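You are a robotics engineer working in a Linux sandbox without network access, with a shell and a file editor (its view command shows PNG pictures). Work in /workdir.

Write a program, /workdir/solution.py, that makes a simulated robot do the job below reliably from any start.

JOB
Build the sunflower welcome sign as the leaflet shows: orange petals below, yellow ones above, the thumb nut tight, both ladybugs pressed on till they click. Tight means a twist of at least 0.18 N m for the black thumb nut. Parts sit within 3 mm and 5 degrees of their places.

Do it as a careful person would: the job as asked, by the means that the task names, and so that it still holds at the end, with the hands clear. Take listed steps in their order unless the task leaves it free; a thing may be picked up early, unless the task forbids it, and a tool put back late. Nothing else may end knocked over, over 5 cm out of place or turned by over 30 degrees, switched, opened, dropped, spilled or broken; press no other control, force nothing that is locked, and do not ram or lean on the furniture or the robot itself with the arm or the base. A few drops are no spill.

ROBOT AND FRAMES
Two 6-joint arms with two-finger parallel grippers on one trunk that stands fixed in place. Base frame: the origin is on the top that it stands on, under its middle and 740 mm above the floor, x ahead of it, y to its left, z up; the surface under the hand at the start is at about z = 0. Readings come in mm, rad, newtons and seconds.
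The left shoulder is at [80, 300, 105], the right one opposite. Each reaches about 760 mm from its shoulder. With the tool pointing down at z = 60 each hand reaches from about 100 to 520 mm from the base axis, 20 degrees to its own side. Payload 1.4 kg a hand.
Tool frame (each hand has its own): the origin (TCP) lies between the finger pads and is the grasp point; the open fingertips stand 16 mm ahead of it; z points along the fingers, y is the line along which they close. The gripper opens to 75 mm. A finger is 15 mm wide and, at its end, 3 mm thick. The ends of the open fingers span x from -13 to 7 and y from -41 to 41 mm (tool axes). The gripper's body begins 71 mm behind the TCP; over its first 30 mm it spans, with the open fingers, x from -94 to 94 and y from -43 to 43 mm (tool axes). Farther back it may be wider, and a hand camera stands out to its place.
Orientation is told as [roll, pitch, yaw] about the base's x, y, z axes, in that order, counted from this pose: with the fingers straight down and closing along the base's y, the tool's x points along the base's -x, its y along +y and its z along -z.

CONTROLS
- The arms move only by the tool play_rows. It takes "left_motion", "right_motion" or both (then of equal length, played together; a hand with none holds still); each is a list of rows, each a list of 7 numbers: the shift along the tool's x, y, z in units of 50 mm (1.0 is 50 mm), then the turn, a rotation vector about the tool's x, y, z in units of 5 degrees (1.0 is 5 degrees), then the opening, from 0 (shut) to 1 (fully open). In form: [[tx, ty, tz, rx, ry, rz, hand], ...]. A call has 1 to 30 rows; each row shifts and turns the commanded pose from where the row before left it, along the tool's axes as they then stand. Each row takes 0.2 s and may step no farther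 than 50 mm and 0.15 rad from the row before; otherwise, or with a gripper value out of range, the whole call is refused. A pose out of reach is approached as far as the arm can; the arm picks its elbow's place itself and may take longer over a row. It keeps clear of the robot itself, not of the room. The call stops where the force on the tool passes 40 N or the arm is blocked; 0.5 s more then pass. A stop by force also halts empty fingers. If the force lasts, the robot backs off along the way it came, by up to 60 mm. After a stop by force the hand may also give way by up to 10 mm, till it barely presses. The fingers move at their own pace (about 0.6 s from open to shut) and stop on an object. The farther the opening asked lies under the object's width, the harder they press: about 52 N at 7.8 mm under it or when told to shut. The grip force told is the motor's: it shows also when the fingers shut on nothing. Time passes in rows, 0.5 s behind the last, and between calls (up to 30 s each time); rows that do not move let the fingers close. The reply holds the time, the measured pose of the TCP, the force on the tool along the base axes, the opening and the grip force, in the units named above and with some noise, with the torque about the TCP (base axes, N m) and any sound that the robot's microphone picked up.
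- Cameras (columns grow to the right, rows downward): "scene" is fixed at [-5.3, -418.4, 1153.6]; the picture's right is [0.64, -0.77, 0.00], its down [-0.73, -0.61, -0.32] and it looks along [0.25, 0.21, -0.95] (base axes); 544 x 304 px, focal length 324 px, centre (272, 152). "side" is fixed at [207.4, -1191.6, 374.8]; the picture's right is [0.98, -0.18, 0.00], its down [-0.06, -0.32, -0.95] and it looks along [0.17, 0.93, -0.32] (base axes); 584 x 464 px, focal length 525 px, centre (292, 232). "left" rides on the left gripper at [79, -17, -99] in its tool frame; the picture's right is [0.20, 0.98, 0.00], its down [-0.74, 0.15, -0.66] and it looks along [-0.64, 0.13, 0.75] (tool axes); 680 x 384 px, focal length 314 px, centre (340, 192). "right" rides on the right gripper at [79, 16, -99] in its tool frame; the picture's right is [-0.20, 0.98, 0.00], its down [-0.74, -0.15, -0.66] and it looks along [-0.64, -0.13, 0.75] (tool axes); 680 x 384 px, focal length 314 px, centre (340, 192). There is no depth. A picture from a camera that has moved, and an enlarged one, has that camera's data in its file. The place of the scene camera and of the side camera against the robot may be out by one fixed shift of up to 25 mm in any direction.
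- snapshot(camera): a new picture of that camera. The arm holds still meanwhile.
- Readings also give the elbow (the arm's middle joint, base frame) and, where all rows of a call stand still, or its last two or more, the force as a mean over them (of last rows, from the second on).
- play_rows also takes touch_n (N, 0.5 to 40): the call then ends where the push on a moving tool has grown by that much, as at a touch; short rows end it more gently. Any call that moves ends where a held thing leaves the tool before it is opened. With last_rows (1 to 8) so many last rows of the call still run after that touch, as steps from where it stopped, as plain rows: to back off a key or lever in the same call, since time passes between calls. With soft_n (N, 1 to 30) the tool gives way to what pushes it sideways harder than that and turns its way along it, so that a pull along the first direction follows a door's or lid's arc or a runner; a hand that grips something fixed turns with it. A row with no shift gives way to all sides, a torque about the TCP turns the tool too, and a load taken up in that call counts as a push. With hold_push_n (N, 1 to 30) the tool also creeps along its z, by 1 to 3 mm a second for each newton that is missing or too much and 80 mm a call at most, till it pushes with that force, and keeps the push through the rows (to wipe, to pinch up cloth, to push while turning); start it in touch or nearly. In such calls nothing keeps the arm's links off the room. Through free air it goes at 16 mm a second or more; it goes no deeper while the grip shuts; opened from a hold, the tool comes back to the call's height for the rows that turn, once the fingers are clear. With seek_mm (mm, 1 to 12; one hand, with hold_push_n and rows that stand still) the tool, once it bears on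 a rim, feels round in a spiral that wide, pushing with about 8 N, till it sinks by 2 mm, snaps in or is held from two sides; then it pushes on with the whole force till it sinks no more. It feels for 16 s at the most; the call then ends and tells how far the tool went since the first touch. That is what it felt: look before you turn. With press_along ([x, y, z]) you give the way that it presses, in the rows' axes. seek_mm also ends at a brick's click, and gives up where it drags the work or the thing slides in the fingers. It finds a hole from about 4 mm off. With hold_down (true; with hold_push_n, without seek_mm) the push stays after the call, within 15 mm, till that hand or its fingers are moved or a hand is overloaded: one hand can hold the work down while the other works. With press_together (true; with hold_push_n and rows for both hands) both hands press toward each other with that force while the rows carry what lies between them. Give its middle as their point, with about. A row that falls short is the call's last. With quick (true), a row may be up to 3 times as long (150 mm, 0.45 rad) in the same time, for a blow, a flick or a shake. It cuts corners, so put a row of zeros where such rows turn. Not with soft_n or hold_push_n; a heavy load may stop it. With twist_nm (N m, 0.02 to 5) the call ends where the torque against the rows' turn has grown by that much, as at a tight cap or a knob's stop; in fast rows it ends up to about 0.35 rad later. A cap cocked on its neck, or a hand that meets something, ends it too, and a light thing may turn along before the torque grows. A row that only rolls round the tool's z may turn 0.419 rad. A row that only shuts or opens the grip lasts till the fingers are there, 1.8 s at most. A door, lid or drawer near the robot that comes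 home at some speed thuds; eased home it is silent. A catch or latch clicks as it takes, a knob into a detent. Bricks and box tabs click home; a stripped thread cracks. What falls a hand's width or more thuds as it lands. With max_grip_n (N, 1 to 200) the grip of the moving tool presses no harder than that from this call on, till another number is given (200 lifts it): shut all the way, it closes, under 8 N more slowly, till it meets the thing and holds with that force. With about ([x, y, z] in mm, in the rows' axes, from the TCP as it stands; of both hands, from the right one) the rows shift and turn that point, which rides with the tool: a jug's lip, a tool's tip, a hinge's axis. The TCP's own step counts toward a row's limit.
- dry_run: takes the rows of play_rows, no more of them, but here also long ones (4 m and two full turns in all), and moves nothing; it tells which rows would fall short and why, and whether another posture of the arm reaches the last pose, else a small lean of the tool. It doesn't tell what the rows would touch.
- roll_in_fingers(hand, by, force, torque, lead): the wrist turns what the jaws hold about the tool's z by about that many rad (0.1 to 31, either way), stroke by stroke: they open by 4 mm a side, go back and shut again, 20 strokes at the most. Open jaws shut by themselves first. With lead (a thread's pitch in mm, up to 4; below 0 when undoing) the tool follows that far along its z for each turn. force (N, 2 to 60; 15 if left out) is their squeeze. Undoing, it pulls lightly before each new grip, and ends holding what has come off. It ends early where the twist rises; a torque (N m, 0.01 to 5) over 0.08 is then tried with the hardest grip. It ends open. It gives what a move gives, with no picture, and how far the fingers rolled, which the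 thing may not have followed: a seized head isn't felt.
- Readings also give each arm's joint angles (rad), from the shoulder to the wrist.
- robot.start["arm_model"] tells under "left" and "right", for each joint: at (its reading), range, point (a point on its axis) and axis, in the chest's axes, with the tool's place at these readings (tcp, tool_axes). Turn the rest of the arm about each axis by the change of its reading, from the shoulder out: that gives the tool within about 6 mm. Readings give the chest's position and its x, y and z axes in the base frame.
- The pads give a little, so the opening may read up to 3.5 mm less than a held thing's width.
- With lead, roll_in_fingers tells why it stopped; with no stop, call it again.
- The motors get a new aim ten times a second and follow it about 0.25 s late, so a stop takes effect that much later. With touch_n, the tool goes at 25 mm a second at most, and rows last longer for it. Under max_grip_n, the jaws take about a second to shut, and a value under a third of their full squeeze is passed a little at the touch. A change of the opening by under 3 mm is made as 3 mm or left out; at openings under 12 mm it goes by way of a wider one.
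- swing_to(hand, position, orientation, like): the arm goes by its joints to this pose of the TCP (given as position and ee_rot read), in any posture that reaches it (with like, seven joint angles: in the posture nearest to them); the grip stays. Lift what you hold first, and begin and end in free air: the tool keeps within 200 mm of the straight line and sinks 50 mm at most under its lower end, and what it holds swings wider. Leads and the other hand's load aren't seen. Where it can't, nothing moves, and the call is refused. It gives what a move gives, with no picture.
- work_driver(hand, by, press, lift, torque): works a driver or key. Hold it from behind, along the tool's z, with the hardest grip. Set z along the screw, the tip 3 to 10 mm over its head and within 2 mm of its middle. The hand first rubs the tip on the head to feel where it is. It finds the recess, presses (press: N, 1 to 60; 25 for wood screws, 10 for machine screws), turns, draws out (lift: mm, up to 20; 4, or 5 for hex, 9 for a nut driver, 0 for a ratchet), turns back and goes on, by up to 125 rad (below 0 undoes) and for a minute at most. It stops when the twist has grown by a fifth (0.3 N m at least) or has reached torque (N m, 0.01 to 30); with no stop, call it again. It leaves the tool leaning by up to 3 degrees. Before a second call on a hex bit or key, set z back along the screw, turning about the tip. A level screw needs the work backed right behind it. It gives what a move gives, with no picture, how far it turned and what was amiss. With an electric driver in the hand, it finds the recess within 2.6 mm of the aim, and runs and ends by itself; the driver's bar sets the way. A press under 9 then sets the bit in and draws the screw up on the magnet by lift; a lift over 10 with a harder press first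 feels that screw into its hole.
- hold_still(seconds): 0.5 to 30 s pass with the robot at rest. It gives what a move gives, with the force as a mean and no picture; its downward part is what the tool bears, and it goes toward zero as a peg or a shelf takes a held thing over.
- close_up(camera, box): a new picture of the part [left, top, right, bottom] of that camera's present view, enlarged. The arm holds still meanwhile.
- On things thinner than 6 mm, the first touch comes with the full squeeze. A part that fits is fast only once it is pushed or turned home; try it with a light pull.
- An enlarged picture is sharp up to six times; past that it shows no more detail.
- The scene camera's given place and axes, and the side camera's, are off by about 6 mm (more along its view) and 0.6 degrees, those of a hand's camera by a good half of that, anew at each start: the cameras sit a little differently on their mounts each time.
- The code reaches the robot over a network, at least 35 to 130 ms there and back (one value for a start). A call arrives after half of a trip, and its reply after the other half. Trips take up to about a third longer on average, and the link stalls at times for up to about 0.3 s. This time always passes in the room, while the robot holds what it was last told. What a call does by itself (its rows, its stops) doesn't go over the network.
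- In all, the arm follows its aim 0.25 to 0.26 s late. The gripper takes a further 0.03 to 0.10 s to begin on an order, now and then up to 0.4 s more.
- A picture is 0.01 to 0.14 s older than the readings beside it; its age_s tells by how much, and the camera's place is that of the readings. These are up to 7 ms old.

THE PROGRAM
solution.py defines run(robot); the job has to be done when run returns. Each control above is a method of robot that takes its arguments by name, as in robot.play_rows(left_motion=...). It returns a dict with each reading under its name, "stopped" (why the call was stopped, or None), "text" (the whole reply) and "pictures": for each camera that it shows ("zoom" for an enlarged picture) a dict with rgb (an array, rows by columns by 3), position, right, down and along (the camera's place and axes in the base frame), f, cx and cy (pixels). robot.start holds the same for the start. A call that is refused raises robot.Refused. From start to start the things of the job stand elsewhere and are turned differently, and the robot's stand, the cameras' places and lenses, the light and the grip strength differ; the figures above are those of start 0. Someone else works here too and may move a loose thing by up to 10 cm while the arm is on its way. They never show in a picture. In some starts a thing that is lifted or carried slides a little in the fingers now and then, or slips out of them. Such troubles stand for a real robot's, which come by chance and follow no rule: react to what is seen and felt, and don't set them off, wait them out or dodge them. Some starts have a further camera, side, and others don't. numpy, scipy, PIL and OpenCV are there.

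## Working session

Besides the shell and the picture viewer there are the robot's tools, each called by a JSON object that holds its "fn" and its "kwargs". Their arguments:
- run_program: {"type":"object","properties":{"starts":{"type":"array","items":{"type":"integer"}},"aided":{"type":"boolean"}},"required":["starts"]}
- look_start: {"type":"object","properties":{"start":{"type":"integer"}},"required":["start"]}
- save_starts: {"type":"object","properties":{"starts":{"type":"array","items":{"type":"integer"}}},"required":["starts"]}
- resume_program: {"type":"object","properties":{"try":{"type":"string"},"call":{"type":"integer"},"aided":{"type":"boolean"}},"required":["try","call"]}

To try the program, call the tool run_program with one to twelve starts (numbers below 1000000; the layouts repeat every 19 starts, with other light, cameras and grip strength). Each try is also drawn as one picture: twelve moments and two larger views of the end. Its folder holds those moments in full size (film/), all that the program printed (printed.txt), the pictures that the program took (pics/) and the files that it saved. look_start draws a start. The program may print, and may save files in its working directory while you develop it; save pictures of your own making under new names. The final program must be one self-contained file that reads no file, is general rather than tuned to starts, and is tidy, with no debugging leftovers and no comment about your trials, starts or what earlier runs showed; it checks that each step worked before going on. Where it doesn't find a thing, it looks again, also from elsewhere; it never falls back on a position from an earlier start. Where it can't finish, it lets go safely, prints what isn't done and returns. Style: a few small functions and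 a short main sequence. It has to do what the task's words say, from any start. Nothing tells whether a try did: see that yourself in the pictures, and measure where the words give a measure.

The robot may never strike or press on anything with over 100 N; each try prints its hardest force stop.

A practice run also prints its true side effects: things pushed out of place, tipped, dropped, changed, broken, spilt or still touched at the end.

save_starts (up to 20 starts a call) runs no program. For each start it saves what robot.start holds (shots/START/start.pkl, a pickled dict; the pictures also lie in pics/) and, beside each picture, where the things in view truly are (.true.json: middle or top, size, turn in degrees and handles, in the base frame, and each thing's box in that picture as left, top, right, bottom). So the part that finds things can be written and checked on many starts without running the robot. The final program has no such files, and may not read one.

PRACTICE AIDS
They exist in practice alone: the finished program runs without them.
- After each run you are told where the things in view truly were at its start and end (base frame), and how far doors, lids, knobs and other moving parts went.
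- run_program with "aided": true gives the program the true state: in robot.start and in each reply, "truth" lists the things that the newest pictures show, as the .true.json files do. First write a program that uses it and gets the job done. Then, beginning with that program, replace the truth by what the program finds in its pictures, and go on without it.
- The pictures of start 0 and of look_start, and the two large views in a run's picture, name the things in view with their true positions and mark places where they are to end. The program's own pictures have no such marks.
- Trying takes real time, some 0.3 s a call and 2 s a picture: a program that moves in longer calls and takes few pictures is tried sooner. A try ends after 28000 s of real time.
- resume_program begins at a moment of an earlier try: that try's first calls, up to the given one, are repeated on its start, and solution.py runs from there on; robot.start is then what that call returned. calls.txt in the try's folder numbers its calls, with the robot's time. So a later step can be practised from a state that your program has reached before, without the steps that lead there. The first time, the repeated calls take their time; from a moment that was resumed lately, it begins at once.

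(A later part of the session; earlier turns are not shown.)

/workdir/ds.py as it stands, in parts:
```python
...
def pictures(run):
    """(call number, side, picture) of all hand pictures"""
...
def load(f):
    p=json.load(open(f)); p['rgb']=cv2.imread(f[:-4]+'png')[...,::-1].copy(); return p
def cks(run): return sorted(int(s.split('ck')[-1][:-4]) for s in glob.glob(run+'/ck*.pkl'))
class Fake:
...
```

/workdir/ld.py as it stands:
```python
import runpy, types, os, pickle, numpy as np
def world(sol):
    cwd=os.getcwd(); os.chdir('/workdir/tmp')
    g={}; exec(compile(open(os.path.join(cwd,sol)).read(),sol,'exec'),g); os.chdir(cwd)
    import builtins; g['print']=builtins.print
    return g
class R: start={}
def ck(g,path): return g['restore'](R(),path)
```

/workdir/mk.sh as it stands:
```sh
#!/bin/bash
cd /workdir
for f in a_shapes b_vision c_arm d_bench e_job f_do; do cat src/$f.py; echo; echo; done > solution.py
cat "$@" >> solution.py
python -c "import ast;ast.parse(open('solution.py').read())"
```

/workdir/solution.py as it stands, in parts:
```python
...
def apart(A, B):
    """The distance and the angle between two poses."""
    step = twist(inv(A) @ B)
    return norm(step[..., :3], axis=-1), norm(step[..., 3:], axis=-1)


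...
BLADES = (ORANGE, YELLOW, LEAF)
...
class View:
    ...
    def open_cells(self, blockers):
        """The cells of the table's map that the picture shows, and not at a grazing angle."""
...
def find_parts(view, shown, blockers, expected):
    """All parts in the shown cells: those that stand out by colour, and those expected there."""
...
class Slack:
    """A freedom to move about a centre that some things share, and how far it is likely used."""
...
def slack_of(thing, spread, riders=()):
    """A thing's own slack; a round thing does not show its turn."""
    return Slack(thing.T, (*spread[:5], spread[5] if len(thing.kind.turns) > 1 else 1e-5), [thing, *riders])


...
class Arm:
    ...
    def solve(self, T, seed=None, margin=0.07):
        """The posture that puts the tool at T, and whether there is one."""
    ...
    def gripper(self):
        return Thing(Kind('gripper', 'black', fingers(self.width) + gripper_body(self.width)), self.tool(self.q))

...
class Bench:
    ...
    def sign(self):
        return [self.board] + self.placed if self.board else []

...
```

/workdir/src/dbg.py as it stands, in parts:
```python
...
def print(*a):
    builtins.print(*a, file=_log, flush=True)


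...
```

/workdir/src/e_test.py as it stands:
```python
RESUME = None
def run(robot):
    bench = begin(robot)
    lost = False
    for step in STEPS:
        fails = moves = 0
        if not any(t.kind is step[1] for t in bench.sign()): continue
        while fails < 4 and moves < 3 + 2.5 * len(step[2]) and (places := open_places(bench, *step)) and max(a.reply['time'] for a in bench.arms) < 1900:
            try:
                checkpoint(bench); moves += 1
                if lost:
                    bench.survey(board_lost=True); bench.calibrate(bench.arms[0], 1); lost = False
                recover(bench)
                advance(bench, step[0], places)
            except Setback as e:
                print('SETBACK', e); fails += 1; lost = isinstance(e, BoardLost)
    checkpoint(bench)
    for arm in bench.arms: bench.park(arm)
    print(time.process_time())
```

```bash
cd /workdir; ./mk.sh src/dbg.py src/e_test.py; cat >> ds.py <<'E'
def firsts(g,run):
    """bench at each checkpoint, with the arm set for the first hand picture after it"""
    P=list(pictures(run)); C=cks(run)
    for c,nxt in zip(C,C[1:]+[10**6]):
        k=[p for p in P if c<p[0]<=nxt]
        if not k: continue
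        b=ck(g,f'{run}/ck{c}.pkl')
        if any(a.held for a in b.arms): continue
        p=load(k[0][2]); arm=b.arms[k[0][1]]; arm.robot=Fake(p,arm.side); arm.width=56
        arm.q=arm.solve(g['nominal_camera'](p)@np.linalg.inv(arm.mount))[0]
        yield c,b,arm
E
cat > t24.py <<'E'
from ds import *
import sys
g=world('solution.py'); globals().update({k:v for k,v in g.items() if not k.startswith('__')})
fit=g['_fit']
for s in map(int,sys.argv[1:]):
  R=[]
  for c,b,arm in firsts(g,f'runs/025_start{s}'):
    view=arm.view(); gr=arm.gripper()
    f=[t for t in find_parts(view,view.open_cells([gr]+b.fixed+b.sign()),[gr],b.loose) if t.kind in BLADES and apart(t.T,gr.T)[0]<90]
    if not f: continue
    t=f[0]; sl=slack_of(t,(15,15,12,.002,.002,.2)); fit(view,[t],[gr],[sl,Slack(gr.T,[1e-3]*6,[])],(10,6,4,2,2))
    R.append((arm.side[0],int(norm(gr.T[:2,3]-arm.pivots[0,:2])),int(apart(gr.T,b.board.T)[0]),round(float(-t.T[2,3]),1),round(float(t.support),2)))
  print(s,sorted(R))
E
export OMP_NUM_THREADS=1; python t24.py 9 7 3 > tmp/a.txt & python t24.py 2 12 6; wait; cat tmp/a.txt
```

```text
2 [('l', 358, 554, 2.1, 0.9), ('l', 587, 415, 0.9, 0.92), ('r', 230, 316, -4.5, 0.97), ('r', 290, 308, -3.3, 0.93), ('r', 312, 342, -2.3, 0.97), ('r', 342, 387, -2.1, 0.94), ('r', 397, 246, 0.2, 0.93), ('r', 410, 403, -5.3, 0.96), ('r', 411, 442, -8.5, 0.89), ('r', 414, 448, -8.0, 0.9), ('r', 448, 327, -1.8, 0.93), ('r', 467, 386, -3.3, 0.98), ('r', 469, 199, -0.5, 0.82), ('r', 470, 231, -0.1, 0.91), ('r', 511, 466, -6.5, 1.0), ('r', 533, 293, 0.2, 0.97), ('r', 546, 372, -5.2, 0.9), ('r', 561, 382, -2.4, 0.91), ('r', 602, 351, -3.0, 0.88)]
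12 [('r', 322, 267, -2.0, 0.93), ('r', 426, 232, 0.0, 0.81), ('r', 458, 474, -5.3, 0.91), ('r', 460, 405, -3.8, 0.91)]
6 [('l', 286, 286, -0.9, 0.84), ('l', 296, 278, -0.0, 0.84), ('l', 303, 273, -0.2, 0.87), ('l', 312, 271, -0.1, 0.91), ('l', 370, 326, 3.4, 1.0), ('r', 219, 351, -0.4, 0.94), ('r', 280, 300, 0.7, 0.92), ('r', 302, 264, -0.4, 0.78), ('r', 325, 278, -1.2, 0.85), ('r', 340, 267, -0.5, 0.98), ('r', 370, 244, -2.7, 0.93), ('r', 389, 291, -1.6, 0.93), ('r', 420, 370, -2.9, 0.97), ('r', 421, 370, -4.1, 0.95), ('r', 421, 370, -2.9, 0.95), ('r', 424, 376, -3.5, 0.91), ('r', 428, 243, 0.7, 0.94), ('r', 431, 306, -2.7, 0.92), ('r', 473, 249, -0.0, 0.97), ('r', 519, 306, -0.9, 0.92), ('r', 546, 465, 0.7, 0.97)]
9 [('l', 172, 572, 2.6, 0.83), ('l', 483, 494, 4.2, 0.94), ('r', 305, 457, -3.6, 0.98), ('r', 321, 310, -3.0, 0.94), ('r', 380, 260, -1.3, 0.91), ('r', 410, 296, -0.8, 0.9), ('r', 415, 312, -4.9, 0.93), ('r', 424, 240, -1.5, 0.91), ('r', 449, 442, -5.1, 0.95), ('r', 451, 441, -2.6, 0.99), ('r', 453, 442, -2.9, 0.96), ('r', 454, 444, -3.8, 0.97), ('r', 471, 435, -1.6, 0.99), ('r', 483, 325, -1.9, 0.97), ('r', 489, 228, -1.2, 0.86)]
7 [('l', 198, 527, 1.9, 0.89), ('l', 307, 503, 2.8, 0.93), ('l', 368, 622, 6.2, 0.98), ('l', 371, 615, 5.2, 0.82), ('l', 382, 620, 5.7, 0.87), ('l', 436, 579, 6.1, 0.91), ('l', 464, 438, 4.0, 0.99), ('l', 497, 220, -5.4, 0.9), ('r', 149, 190, -1.4, 0.98), ('r', 272, 458, -1.2, 0.97), ('r', 403, 313, -4.4, 0.9), ('r', 425, 380, -5.2, 0.97), ('r', 430, 260, -1.2, 0.97), ('r', 456, 189, 1.8, 0.94), ('r', 495, 473, -3.7, 0.83), ('r', 519, 401, -5.9, 0.95)]
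3 [('l', 183, 390, -0.6, 1.0), ('l', 197, 509, -0.1, 0.98), ('l', 311, 587, -0.6, 0.96), ('l', 320, 324, 2.6, 0.93), ('l', 320, 580, -1.0, 0.98), ('l', 426, 455, 2.9, 0.94), ('l', 453, 287, 2.7, 0.97), ('l', 544, 477, 3.4, 0.86), ('r', 183, 432, -2.2, 0.8), ('r', 195, 305, 1.9, 0.46), ('r', 232, 232, -1.3, 0.93), ('r', 318, 421, -0.6, 0.92), ('r', 363, 288, -2.7, 0.94), ('r', 412, 342, -2.7, 0.95), ('r', 487, 190, -0.6, 1.0)]
```

```bash
cd /workdir; wc -l src/*.py; cat src/a_shapes.py
```

```text
  240 src/a_shapes.py
  294 src/b_vision.py
  233 src/c_arm.py
  193 src/d_bench.py
   81 src/dbg.py
  122 src/e_job.py
   19 src/e_test.py
   41 src/e_x1.py
   22 src/e_x2.py
  202 src/f_do.py
 1447 total
"""Builds the sunflower welcome sign.

Lengths are in mm, angles in rad; a pose is a 4x4 matrix, in the base frame unless said otherwise.
The things are found by colour and then measured by laying their outlines on the edges in a hand
camera's picture. A held part and its place are measured in the same picture, so the errors of the
arm's readings drop out.
"""
from collections import namedtuple
from contextlib import suppress

import cv2
import numpy as np
from numpy import pi
from numpy.linalg import inv, norm
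from scipy.linalg import block_diag
from scipy.ndimage import gaussian_filter1d
from scipy.spatial import ConvexHull
from scipy.spatial.transform import Rotation


class Setback(Exception):
    """A step went wrong and has to be tried afresh."""


class BoardLost(Setback):
    """The board has to be found anew."""


# ---------------------------------------------------------------- poses (single or stacked)

def pose(x=0, y=0, z=0, rx=0, ry=0, rz=0):
    """The pose with this origin and this rotation vector."""
    v = np.stack(np.broadcast_arrays(x, y, z, rx, ry, rz), -1).astype(float)
    T = np.zeros(v.shape[:-1] + (4, 4))
    turns = Rotation.from_rotvec(v[..., 3:].reshape(-1, 3))
    T[..., :3, :3] = turns.as_matrix().reshape(T[..., :3, :3].shape)
    T[..., :3, 3], T[..., 3, 3] = v[..., :3], 1
    return T


def frame(origin, axes):
    """The pose with this origin and these x, y and z axes."""
    return pose(*origin, *Rotation.from_matrix(np.transpose(axes)).as_rotvec())


def twist(T):
    """The origin and the rotation vector of a pose."""
    turns = Rotation.from_matrix(T[..., :3, :3].reshape(-1, 3, 3)).as_rotvec()
    return np.concatenate([T[..., :3, 3], turns.reshape(T[..., :3, 3].shape)], -1)


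def carry(T, points):
    """Points given in the frame T, in the frame that T is given in."""
    return points @ T[..., :3, :3].swapaxes(-1, -2) + T[..., None, :3, 3]


def apart(A, B):
    """The distance and the angle between two poses."""
    step = twist(inv(A) @ B)
    return norm(step[..., :3], axis=-1), norm(step[..., 3:], axis=-1)


def grid(*axes):
    """All combinations of the values, one flat array for each list of values."""
    return [values.ravel() for values in np.meshgrid(*axes, indexing='ij')]


# ---------------------------------------------------------------- shapes

class Solid:
    """A convex piece of a thing. Its edges are kept as samples of four vectors each:
    the point, the step to the next sample and the normals of the two faces."""

    def __init__(self, colour, corners):
        self.colour, self.corners = colour, np.array(corners, float)
        hull = ConvexHull(self.corners)
        self.planes = np.unique(hull.equations.round(4), axis=0)
        self.centre = self.corners.mean(0)
        self.radius = norm(self.corners - self.centre, axis=1).max()
        face, side = grid(np.arange(hull.nsimplex), range(3))
        faces = hull.equations[[face, hull.neighbors[face, side]], :3]
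        a, b = (self.corners[hull.simplices[face, (side + k) % 3]] for k in (1, 2))
        length = norm(b - a, axis=1)
        crease = (face < hull.neighbors[face, side]) & (norm(faces[0] - faces[1], axis=1) > 1e-3)
        count = np.ceil(length / 2).astype(int) * crease * bool(colour)
        edge = np.repeat(np.arange(len(face)), count)
        along = (np.arange(len(edge)) - (count.cumsum() - count)[edge] + 0.5) / count[edge]
        step = (b - a)[edge] / count[edge, None]
        self.edges = np.stack([a[edge] + (b - a)[edge] * along[:, None], step, *faces[:, edge]], 1)


def box(colour, x, y, z, at=pose()):
    return Solid(colour, carry(at, np.column_stack(grid(x, y, z))))


def lathe(colour, profile, sides=12, at=pose()):
    """A turned piece; the profile lists (radius, height)."""
    angles = np.arange(sides) * 2 * pi / sides
    corners = [(r * np.cos(a), r * np.sin(a), z) for r, z in profile for a in angles]
    return Solid(colour, carry(at, np.array(corners)))


def blade(colour, length, width):
    """A petal or a leaf, its tip towards +x."""
    stations = np.array([0, .06, .12, .2, .3, .4, .5, .6, .7, .8, .9, 1]) - 0.5
    shares = np.array([.324, .497, .641, .799, .936, 1, .989, .904, .753, .551, .311, .053])
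    return Solid(colour, [(s * (length - 2 * bevel), sign * (w - bevel), z)
                          for bevel, z in ((0.9, 0), (0, 0.9), (0, 10.7), (0.3, 11))
                          for s, w in zip(stations, shares * width / 2) for sign in (1, -1)])


def peg(at):
    return lathe('wood', [(3, 0), (3, 8.2), (2.3, 9.5)], at=at)


def fingers(width):
    """Both fingers in the tool's frame; a section is (z, far x, inner y, outer y)."""
    sections = [(15.6, -4, -0.2, 2.8), (-10.7, -28.2, 0.7, 7.4), (-35, -50.6, 2.4, 17.6)]
    return [Solid('black', [(x, sign * (width / 2 + y), z) for z, far, inner, outer in pair
                            for x, y in ((7, inner), (7, outer), (far, inner), (far, inner + 2))])
            for sign in (1, -1) for pair in (sections[:2], sections[1:])]


def gripper_body(width):
    """What lies behind the fingers, in the tool's frame."""
    roots = [box(None, (-98, 8), (sign * width / 2, sign * (width / 2 + 33)), (-70, -33))
             for sign in (1, -1)]
    return roots + [box(None, (-94, 12), (-45, 45), (-85, -60))]


SIXTHS = pose(rz=np.arange(6) * pi / 3)
FLOWER = pose(x=-56)
POST = FLOWER @ pose(rz=pi / 6)
TALL_PEGS = [pose(109.86, sign * 69.73, rz=sign * pi / 10) for sign in (1, -1)]

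# turns: the headings in which a kind looks different. grip: its width between the fingers, and
# x and z of the fingertips on it. entry: how far it goes down over its pegs.
Kind = namedtuple('Kind', 'name colour solids turns grip entry', defaults=(None, None, None))
ALL_ROUND = np.arange(72) * pi / 36

BOARD = Kind('board', 'blue', [
    Solid('blue', [(sx * (166 + r * np.cos(a)), sy * (103.5 + r * np.sin(a)), z)
                   for r, z in ((12.8, 0), (14, 1.2), (14, 14.8), (12.8, 16))
                   for a in np.linspace(0, pi / 2, 7) for sx in (1, -1) for sy in (1, -1)]),
    lathe('wood', [(9.3, 16), (9.3, 64.5), (8.5, 66)], 6, POST),
    lathe(None, [(3, 66), (3, 78)], at=POST),
    *[peg(FLOWER @ sixth @ pose(r, 0, 16)) for sixth in SIXTHS for r in (34, 51)],
    *[piece for at in TALL_PEGS for piece in (
        peg(at @ pose(-28, 0, 16)), lathe('wood', [(4.55, 16), (4.55, 27)], at=at),
        lathe('wood', [(3.1, 27), (3.1, 34), (2.1, 35.6)], at=at))]], ALL_ROUND[:36])
ORANGE = Kind('orange petal', 'orange', [blade('orange', 91.55, 44.9)], ALL_ROUND, (45, -5, 2), 9.5)
YELLOW = Kind('yellow petal', 'yellow', [blade('yellow', 81.95, 45.1)], ALL_ROUND, (45, -4.5, 2), 9.5)
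LEAF = Kind('leaf', 'green', [blade('green', 87.7, 46.7)], ALL_ROUND, (46.5, -5, 2), 19.6)
STAR = Kind('star plate', 'wood', [
    lathe('wood', [(30.6, 0), (30.6, 6)], 32), lathe(None, [(17.6, 6), (17.6, 17)], 24),
    *[box('wood', (20, 69.8), (-6.8, 6.8), (0, 6), sixth) for sixth in SIXTHS],
    *[peg(sixth @ pose(r, 0, 6)) for sixth in SIXTHS for r in (34, 51)]],
    ALL_ROUND[:12], (35, 0, 8), 39)
DISC = Kind('seed disc', 'brown', [
    lathe('brown', [(55.5, 0), (56, 0.5), (56, 9.5), (54.5, 11)], 48),
    lathe(None, [(24, 11), (24, 22)], 24)], [0], (48, 0, 13), 22)
NUT = Kind('thumb nut', 'black', [
    lathe('black', [(14.6, 0), (16, 1.4), (16, 12.6), (14.6, 14)], 24)], [0], (32, 0, 3), 12)
BUG = Kind('ladybug', 'red', [lathe('red', [(10.8, 0)] + [(11.55, 0.8)] + [
    (11.55 * np.cos(a), 9.2 + 8.9 * np.sin(a)) for a in np.linspace(0, 1.45, 6)], 24)],
    [0], (23, 0, 2), 8.1)
BLADES = (ORANGE, YELLOW, LEAF)
PARTS = (DISC, STAR, ORANGE, YELLOW, LEAF, BUG, NUT)
# The leaflet's frame lies under the middle of its lower edge, x pointing to its back.
SHEET = pose(ry=0.58)
LEAFLET = Kind('leaflet', None, [
    Solid(None, [(x, y, z) for x, z in ((0, 0), (170, 260), (200, 0)) for y in (-215, 215)]),
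    box(None, (190, 300), (-900, 900), (0, 600))], None)
TRUNK = Kind('trunk', None, [
    lathe(None, [(50, 0), (45, 130)]), lathe(None, [(25, 100), (25, 500)], at=pose(ry=-0.3)),
    *[piece for y in (300, -300) for piece in (
        box(None, (22, 98), (y - 102, y + 102), (0, 6)), lathe(None, [(50, 0), (50, 110)], at=pose(60, y)))]],
    None)
CLUTTER = Kind('whatever may lie on the table', None, [box(None, (-100, 900), (-1000, 700), (0, 22))], None)


class Thing:
    def __init__(self, kind, T):
        self.kind, self.T = kind, T
        self.support = 0    # the share of its outline that was found in the last picture
        self.edges = 0      # the length of that outline in pixels
        self.riders = []    # the parts that sit on it


def symmetries(kind):
    """The turns that leave the look of a kind unchanged."""
    return pose(rz=ALL_ROUND[::len(kind.turns)])


def footprint(kind):
    """Points all over the underside of a part."""
    corners = np.vstack([solid.corners for solid in kind.solids]) * [1, 1, 0]
    points = np.vstack([corners * share for share in (1, 0.75, 0.5, 0.25, 0)])
    return points[np.unique(points // 9, axis=0, return_index=True)[1]]


def nearby(things, distance, colour=None):
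    """The faces of each solid of the things, with the rays or points that come close to it.
    distance(centre) tells how far each ray or point lies from that centre."""
    for thing in things:
        for solid in thing.kind.solids:
            if colour in (None, solid.colour):
                close = np.flatnonzero(distance(carry(thing.T, solid.centre[None])[0]) < solid.radius)
                if len(close):
                    yield solid.planes @ inv(thing.T), close


def hidden(points, eye, things, colour=None):
    """Whether each point is hidden from the eye by the things, or by their pieces of one colour."""
    rays = (eye - points) / norm(eye - points, axis=1)[:, None]
    result = np.zeros(len(points), bool)

    def distance(centre):
        return np.sqrt(np.abs((eye - centre) @ (eye - centre) - (rays @ (eye - centre)) ** 2))

    for planes, close in nearby(things, distance, colour):
        height = points[close] @ planes[:, :3].T + planes[:, 3] + 0.25
        climb = (eye - points[close]) @ planes[:, :3].T + 1e-9
        enter = np.where(climb < 0, -height / climb, 0).max(1)
        result[close] |= enter < np.where(climb > 0, -height / climb, 1).min(1)
    return result


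def clearance(points, things, enough):
    """How far each point lies from the things, as far as that is under enough."""
    flat, enough = points.reshape(-1, 3), np.broadcast_to(enough, points.shape[:-1]).ravel()
    result, square = enough.astype(float), (flat ** 2).sum(1)

    def distance(centre):
        return np.sqrt(np.abs(square - flat @ (2 * centre) + centre @ centre)) - enough

    for planes, close in nearby(things, distance):
        gap = (flat[close] @ planes[:, :3].T + planes[:, 3]).max(1)
        result[close] = np.minimum(result[close], gap)
    return result.reshape(points.shape[:-1])
```

```bash
cd /workdir; cat src/b_vision.py
```

```text
# ---------------------------------------------------------------- pictures

FLAT = (12, 12, 0.1, 0.002, 0.002, 0.25)     # the spread of a loose part's pose on the table
CELL = 2                                     # mm in one cell of the table's map
CORNER = np.array([-80, -980])               # x and y of its first cell
CELLS = np.dstack([*(CORNER[:, None, None] + CELL * np.indices((450, 800))), np.zeros((450, 800))])
# Shares of red, green and blue, how far gloss may pale them, the range of brightness, and the
# colours that this one is easily taken for.
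COLOURS = {'blue': ((.34, .54, 1), .15, (.13, 2), ['grey']),
           'green': ((.39, 1, .28), .15, (.11, 2), ['grey']),
           'red': ((1, .17, .15), .15, (.16, 2), ['orange']),
           'orange': ((1, .45, .07), .28, (.3, 2), ['yellow', 'wood', 'red']),
           'yellow': ((1, .81, .08), .3, (.28, 2), ['orange', 'wood']),
           'wood': ((1, .79, .52), 0, (.25, 2), ['grey', 'yellow', 'orange']),
           'brown': ((1, .56, .37), 0, (.08, .36), ['grey']),
           'black': ((1, .95, .9), 0, (.01, .17), ['grey']),
           'grey': ((1, 1, .99), 0, (.3, 2), ['black'])}


def table_colour(rgb):
    """The colour cast of a picture, taken from its pale pixels."""
    pixels = rgb[::4, ::4].reshape(-1, 3).astype(float)
    low, high = pixels.min(1), pixels.max(1)
    pale = pixels[(low > high / 2) & (high > 75) & (high < 245)]
    return np.median(pale / pale[:, 1:2], 0)


def unlikeness(rgb, cast):
    """For each colour, how far each pixel is from it."""
    smooth = cv2.GaussianBlur(rgb, (0, 0), 0.6) / np.float32(255 * cast) + 0.04
    light, result = smooth.max(2), {}
    for name, (shade, gloss, brightness, _) in COLOURS.items():
        off, to_white = smooth / light[..., None] - np.float32(shade), 1 - np.float32(shade)
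        off -= (off @ to_white / (to_white @ to_white)).clip(0, gloss)[..., None] * to_white
        result[name] = norm(off, axis=2) + np.abs(np.log(light / light.clip(*brightness))) / 2
    return result


def sharp_scene(robot, zoom=3):
    """The scene camera's picture, put together from enlarged parts."""
    whole = robot.start['pictures']['scene']
    size = np.array(whole['rgb'].shape[1::-1])
    sharp = dict(whole, **{key: zoom * whole[key] for key in ('f', 'cx', 'cy')})
    sharp['rgb'] = cv2.resize(whole['rgb'], None, fx=zoom, fy=zoom)
    for corner in np.column_stack(grid(range(zoom), range(zoom))):
        box = np.clip([size * corner // zoom - 2, size * (corner + 1) // zoom + 2], 0, size)
        part = robot.close_up(camera='scene', box=box.ravel().tolist())['pictures']['zoom']
        scale = sharp['f'] / part['f']
        shift = [sharp[key] - 0.5 - scale * (part[key] - 0.5) for key in ('cx', 'cy')]
        cv2.warpAffine(part['rgb'], np.c_[scale * np.eye(2), shift], (zoom * size).tolist(), sharp['rgb'],
                       borderMode=cv2.BORDER_TRANSPARENT)
    return sharp


def nominal_camera(picture):
    return frame(picture['position'], [picture['right'], picture['down'], picture['along']])


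class View:
    """A picture, with the pose of its camera."""

    def __init__(self, picture, camera, cast):
        self.rgb, self.T = picture['rgb'].astype(np.float32), camera
        self.linear = (self.rgb / 255) ** 2.2       # blurred edges keep their place only in linear light
        self.f, self.middle = picture['f'], np.array([picture['cx'], picture['cy']]) - 0.5
        self.size = np.array(self.rgb.shape[1::-1])
        self.unlike = unlikeness(self.rgb, cast)

    def project(self, points):
        local = carry(inv(self.T), points)
        return self.f * local[..., :2] / np.maximum(local[..., 2:], 1) + self.middle

    def mask(self, colour):
        rivals = np.min([self.unlike[rival] for rival in COLOURS[colour][3]], 0)
        return np.uint8(self.unlike[colour] < rivals.clip(0, 0.33))

    def shows(self, pixels):
        return ((pixels > 3) & (pixels < self.size - 4)).all(-1)

    def sample(self, image, pixels):
        pixels = np.clip(pixels, -1, self.size).astype(np.float32)
        return cv2.remap(image, pixels, None, cv2.INTER_LINEAR, borderMode=cv2.BORDER_REPLICATE)

    def open_cells(self, blockers):
        """The cells of the table's map that the picture shows, and not at a grazing angle."""
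        eye = self.T[:3, 3]
        cells = CELLS[::2, ::2].reshape(-1, 3)
        shown = self.shows(self.project(cells)) & (norm(cells - eye, axis=1) < 200 + 1.7 * eye[2])
        shown[shown] = ~hidden(cells[shown], eye, blockers)
        shown = cv2.erode(shown.reshape(225, 400).astype(np.uint8), np.ones((3, 3)))
        return shown.repeat(2, 0).repeat(2, 1) > 0

    def shadow(self, kind, T):
        """For each solid, the outline of the cells that it hides."""
        eye = self.T[:3, 3]
        for solid in kind.solids:
            if solid.colour == kind.colour:
                rays = carry(T, solid.corners) - eye
                cells = (eye[:2] - rays[:, :2] * eye[2] / rays[:, 2:] - CORNER) / CELL
                yield cv2.convexHull(np.int32(cells[:, ::-1] * 16))[:, 0]


def paint(outlines):
    """Outlines (in sixteenths of a cell) as a small mask, and the cell of its corner."""
    outlines = list(outlines)
    corner = np.vstack(outlines).min(0) // 16
    mask = np.zeros((np.vstack(outlines).max(0) // 16 - corner + 2)[::-1], np.float32)
    for outline in outlines:
        cv2.fillConvexPoly(mask, outline - 16 * corner, 1, shift=4)
    return mask, corner[::-1]


def window(image, corner, size):
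    """A piece of the table's map, with zeros beyond its border."""
    shift = np.float32([[1, 0, -corner[1]], [0, 1, -corner[0]]])
    return cv2.warpAffine(image, shift, tuple(int(n) for n in size[::-1]), flags=cv2.INTER_NEAREST)


def best_match(view, kind, votes, cell, height):
    """The pose near this cell at which the kind covers the most votes, and their share."""
    eye = view.T[:3, 3]
    top = max(solid.centre[2] for solid in kind.solids if solid.colour == kind.colour) + height
    place = eye[:2] + (CORNER + CELL * cell - eye[:2]) * (1 - top / eye[2])
    reach, best = int(kind.solids[0].radius * 0.7 / CELL) + 2, (0, None)
    for turn in kind.turns:
        mask, corner = paint(view.shadow(kind, pose(*place, height, rz=turn)))
        area = window(votes, corner - reach, np.array(mask.shape) + 2 * reach)
        _, share, _, at = cv2.minMaxLoc(cv2.matchTemplate(area, mask, cv2.TM_CCORR) / mask.sum())
        if share > best[0]:
            shift = (np.array(at[::-1]) - reach) * CELL * (1 - top / eye[2])
            best = share, pose(*(place + shift), height, rz=turn)
    return best


def find(view, kind, shown, height=0, least=0.4):
    """The things of a kind that lie flat in the shown cells, roughly; their cells are struck off."""
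    own = view.sample(view.mask(kind.colour), view.project(CELLS))
    own = cv2.morphologyEx(own, cv2.MORPH_CLOSE, np.ones((4, 4))) * shown
    count, _, stats, middles = cv2.connectedComponentsWithStats(own)
    found, smallest = [], least * kind.solids[0].radius ** 2 / CELL ** 2
    for blob in 1 + np.argsort(-stats[1:, cv2.CC_STAT_AREA])[:16]:
        for _ in range(3 if stats[blob, cv2.CC_STAT_AREA] > smallest else 0):
            votes = np.float32(2.0 * own - 1) * shown
            share, T = best_match(view, kind, votes, middles[blob, ::-1], height)
            if share < least:
                break
            found.append(Thing(kind, T))
            found[-1].support = share
            for outline in view.shadow(kind, T):
                cv2.fillConvexPoly(shown.view(np.uint8), outline, 0, shift=4)
    return found


def share_shown(thing, shown):
    """The share of a part's footprint that lies in the shown cells."""
    cells = (carry(thing.T, footprint(thing.kind))[:, :2] - CORNER) // CELL
    return shown[tuple(np.clip(cells, 0, np.array(shown.shape) - 1).astype(int).T)].mean()


def find_parts(view, shown, blockers, expected):
    """All parts in the shown cells: those that stand out by colour, and those expected there."""
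    left = shown.copy()
    found = [thing for kind in PARTS for thing in find(view, kind, left)]
    found += [Thing(thing.kind, thing.T) for thing in expected if share_shown(thing, shown) > 0.5
              and not any(t.kind is thing.kind and apart(thing.T, t.T)[0] < 25 for t in found)]
    for thing in found:
        reach = np.clip(8 * view.f / apart(view.T, thing.T)[0], 5, 16)
        turns = (pose(), pose(x=-10, rz=pi)) if thing.kind in BLADES else [pose()]
        trials = [Thing(thing.kind, thing.T @ turn) for turn in turns]
        for trial in trials:
            fit(view, [trial], blockers, [slack_of(trial, FLAT)], (reach, 5, 2))
        thing.T = max(trials, key=lambda trial: trial.support).T
    return found


def find_leaflet(view):
    """The pose at which the leaflet's lower rim is brightest against its surroundings, or None."""
    along, up = np.linspace(-205, 205, 15), np.linspace(15, 130, 7)
    light = np.log(view.rgb.min(2) + 20)
    x, y, turn = grid(np.arange(420, 800, 5), np.arange(-550, 250, 7), np.arange(-0.3, 0.31, 0.03))
    poses = pose(x, y, rz=turn)

    def rim(inset):
        points = [(0, y, inset) for y in along] + [(0, s * (215 - inset), z) for s in (1, -1) for z in up]
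        pixels = view.project(carry(poses @ SHEET, np.array(points)))
        pixels = np.clip(pixels.round().astype(int), 0, view.size - 1)
        return light[pixels[..., 1], pixels[..., 0]]

    contrast = np.clip(rim(7) - rim(-7), -0.3, 0.3).mean(1)
    return poses[contrast.argmax()] if contrast.max() > 0.15 else None


class Slack:
    """A freedom to move about a centre that some things share, and how far it is likely used."""

    def __init__(self, centre, spread, things):
        self.centre, self.things, self.used = centre, things, np.zeros(6)
        self.covariance = np.diag(np.square(spread))

    def move(self, step):
        self.used += step
        motion = self.centre @ pose(*step) @ inv(self.centre)
        for thing in self.things:
            thing.T = motion @ thing.T


def slack_of(thing, spread, riders=()):
    """A thing's own slack; a round thing does not show its turn."""
    return Slack(thing.T, (*spread[:5], spread[5] if len(thing.kind.turns) > 1 else 1e-5), [thing, *riders])


def outline(view, thing, scene):
    """The thing's outline as far as it shows against other colours: for each sample the point in
    the thing's frame, the pixel, the outward normal there, the length in pixels and the colour."""
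    solids, eye = thing.kind.solids, view.T[:3, 3]
    edges = np.concatenate([solid.edges for solid in solids])
    colours = np.concatenate([np.full(len(solid.edges), solid.colour) for solid in solids])
    sight = (inv(thing.T) @ view.T)[:3, 3] - edges[:, 0]
    keep = (edges[:, 2:] @ sight[..., None]).prod((1, 2)) < 0
    keep[keep] = view.shows(view.project(carry(thing.T, edges[keep, 0])))
    keep[keep] = ~hidden(carry(thing.T, edges[keep, 0]), eye, scene)
    point, step, left, right = edges[keep].swapaxes(0, 1)
    pixel, ahead, out = view.project(carry(thing.T, np.array(
        [point, point + step / 10, point + (left + right) / 10])))
    normal = (ahead - pixel)[:, ::-1] * [10, -10]
    length = norm(normal, axis=1) + 1e-9
    normal *= (np.sign((normal * (out - pixel)).sum(1)) / length)[:, None]
    beside = np.c_[(pixel + 2.5 * normal - view.middle) / view.f, np.ones(len(pixel))]
    colours, shows = colours[keep], np.ones(len(pixel), bool)
    for colour in set(colours):
        shows[colours == colour] = ~hidden(carry(view.T, 2000 * beside[colours == colour]), eye, scene, colour)
    return point[shows], pixel[shows], normal[shows], length[shows], colours[shows]


def edge_offsets(view, pixel, normal, colours, reach):
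    """How far out along each normal the colour ends, in pixels; nan where it does not."""
    steps = np.arange(-reach - 3, reach + 3.1, 0.5)
    lines = pixel[:, None] + normal[:, None] * steps[:, None]
    slope, seen = (norm(gaussian_filter1d(view.sample(image, lines), 1.5, axis=1, order=1), axis=2)
                   for image in (view.linear, view.rgb))
    unlike = np.zeros(slope.shape)
    for colour in set(colours):
        unlike[colours == colour] = view.sample(view.unlike[colour], lines[colours == colour])
    inside, outside = np.roll(unlike, 4, 1), np.roll(unlike, -4, 1)
    peak = (slope >= np.roll(slope, 1, 1)) & (slope >= np.roll(slope, -1, 1)) & (np.abs(steps) <= reach)
    score = peak * (seen > 1.2) * (outside - inside - 0.08).clip(0, 0.4) * (0.6 - inside).clip(0, 0.3)
    score *= np.sqrt(seen) / (1 + (steps / reach) ** 2)
    rows, best = np.arange(len(pixel)), np.clip(score.argmax(1), 1, len(steps) - 2)
    a, b, c = (slope[rows, best + k] for k in (-1, 0, 1))
    offset = steps[best] + 0.25 * (a - c) / (a - 2 * b + c - 1e-9)
    return np.where(score[rows, best] > 0, offset, np.nan)


def fit(view, things, blockers, slacks, reaches, shared=0):
    """Uses the slacks to lay the things' outlines on the picture's edges, which are sought within
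    each of the reaches (pixels) in turn. shared adds to the covariance of the first two slacks.
    Gives the covariance that is left."""
    covariance = block_diag(*[slack.covariance for slack in slacks])
    covariance[:12, :12] += shared
    for reach in reaches:
        matches = []
        for thing in things:
            point, pixel, normal, length, colours = outline(view, thing, things + blockers)
            thing.edges, thing.support = length.sum(), 0
            if len(point):
                offset = edge_offsets(view, pixel, normal, colours, reach)
                thing.support = length[np.abs(offset) < 1.2].sum() / thing.edges
                ok = ~np.isnan(offset)
                target = (pixel * normal).sum(1) + offset
                matches.append((thing, point[ok], normal[ok], target[ok], length[ok]))
        for tolerance in (reach / 2, reach / 3, reach / 4):
            left = adjust(view, matches, slacks, inv(covariance), tolerance)
    return left


def adjust(view, matches, slacks, stiffness, tolerance):
    """One robust least-squares step of the slacks; gives their covariance."""
    A, b = stiffness, stiffness @ np.concatenate([slack.used for slack in slacks])
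    for thing, point, normal, target, length in matches:
        points = carry(thing.T, point)
        miss, *moved = (view.project(points + 0.01 * np.eye(4, 3, -1)[:, None]) * normal).sum(2) - target
        slope = (np.array(moved) - miss).T / 0.01
        J = np.zeros((len(miss), len(slacks), 6))
        for k, slack in enumerate(slacks):
            sense = (thing in slack.things) - (view in slack.things)
            if sense:
                lever, local = carry(inv(slack.centre), points), slope @ slack.centre[:3, :3]
                J[:, k] = sense * np.hstack([local, np.cross(lever, local)])
        J = J.reshape(len(miss), len(b))
        weight = np.minimum(length, 4) / (2 + 2 * tolerance ** 2) / (1 + (miss / tolerance) ** 2) ** 2
        A, b = A + J.T @ (J * weight[:, None]), b + J.T @ (miss * weight)
    for slack, step in zip(slacks, -np.linalg.solve(A, b).reshape(-1, 6)):
        slack.move(step)
    return inv(A)
```

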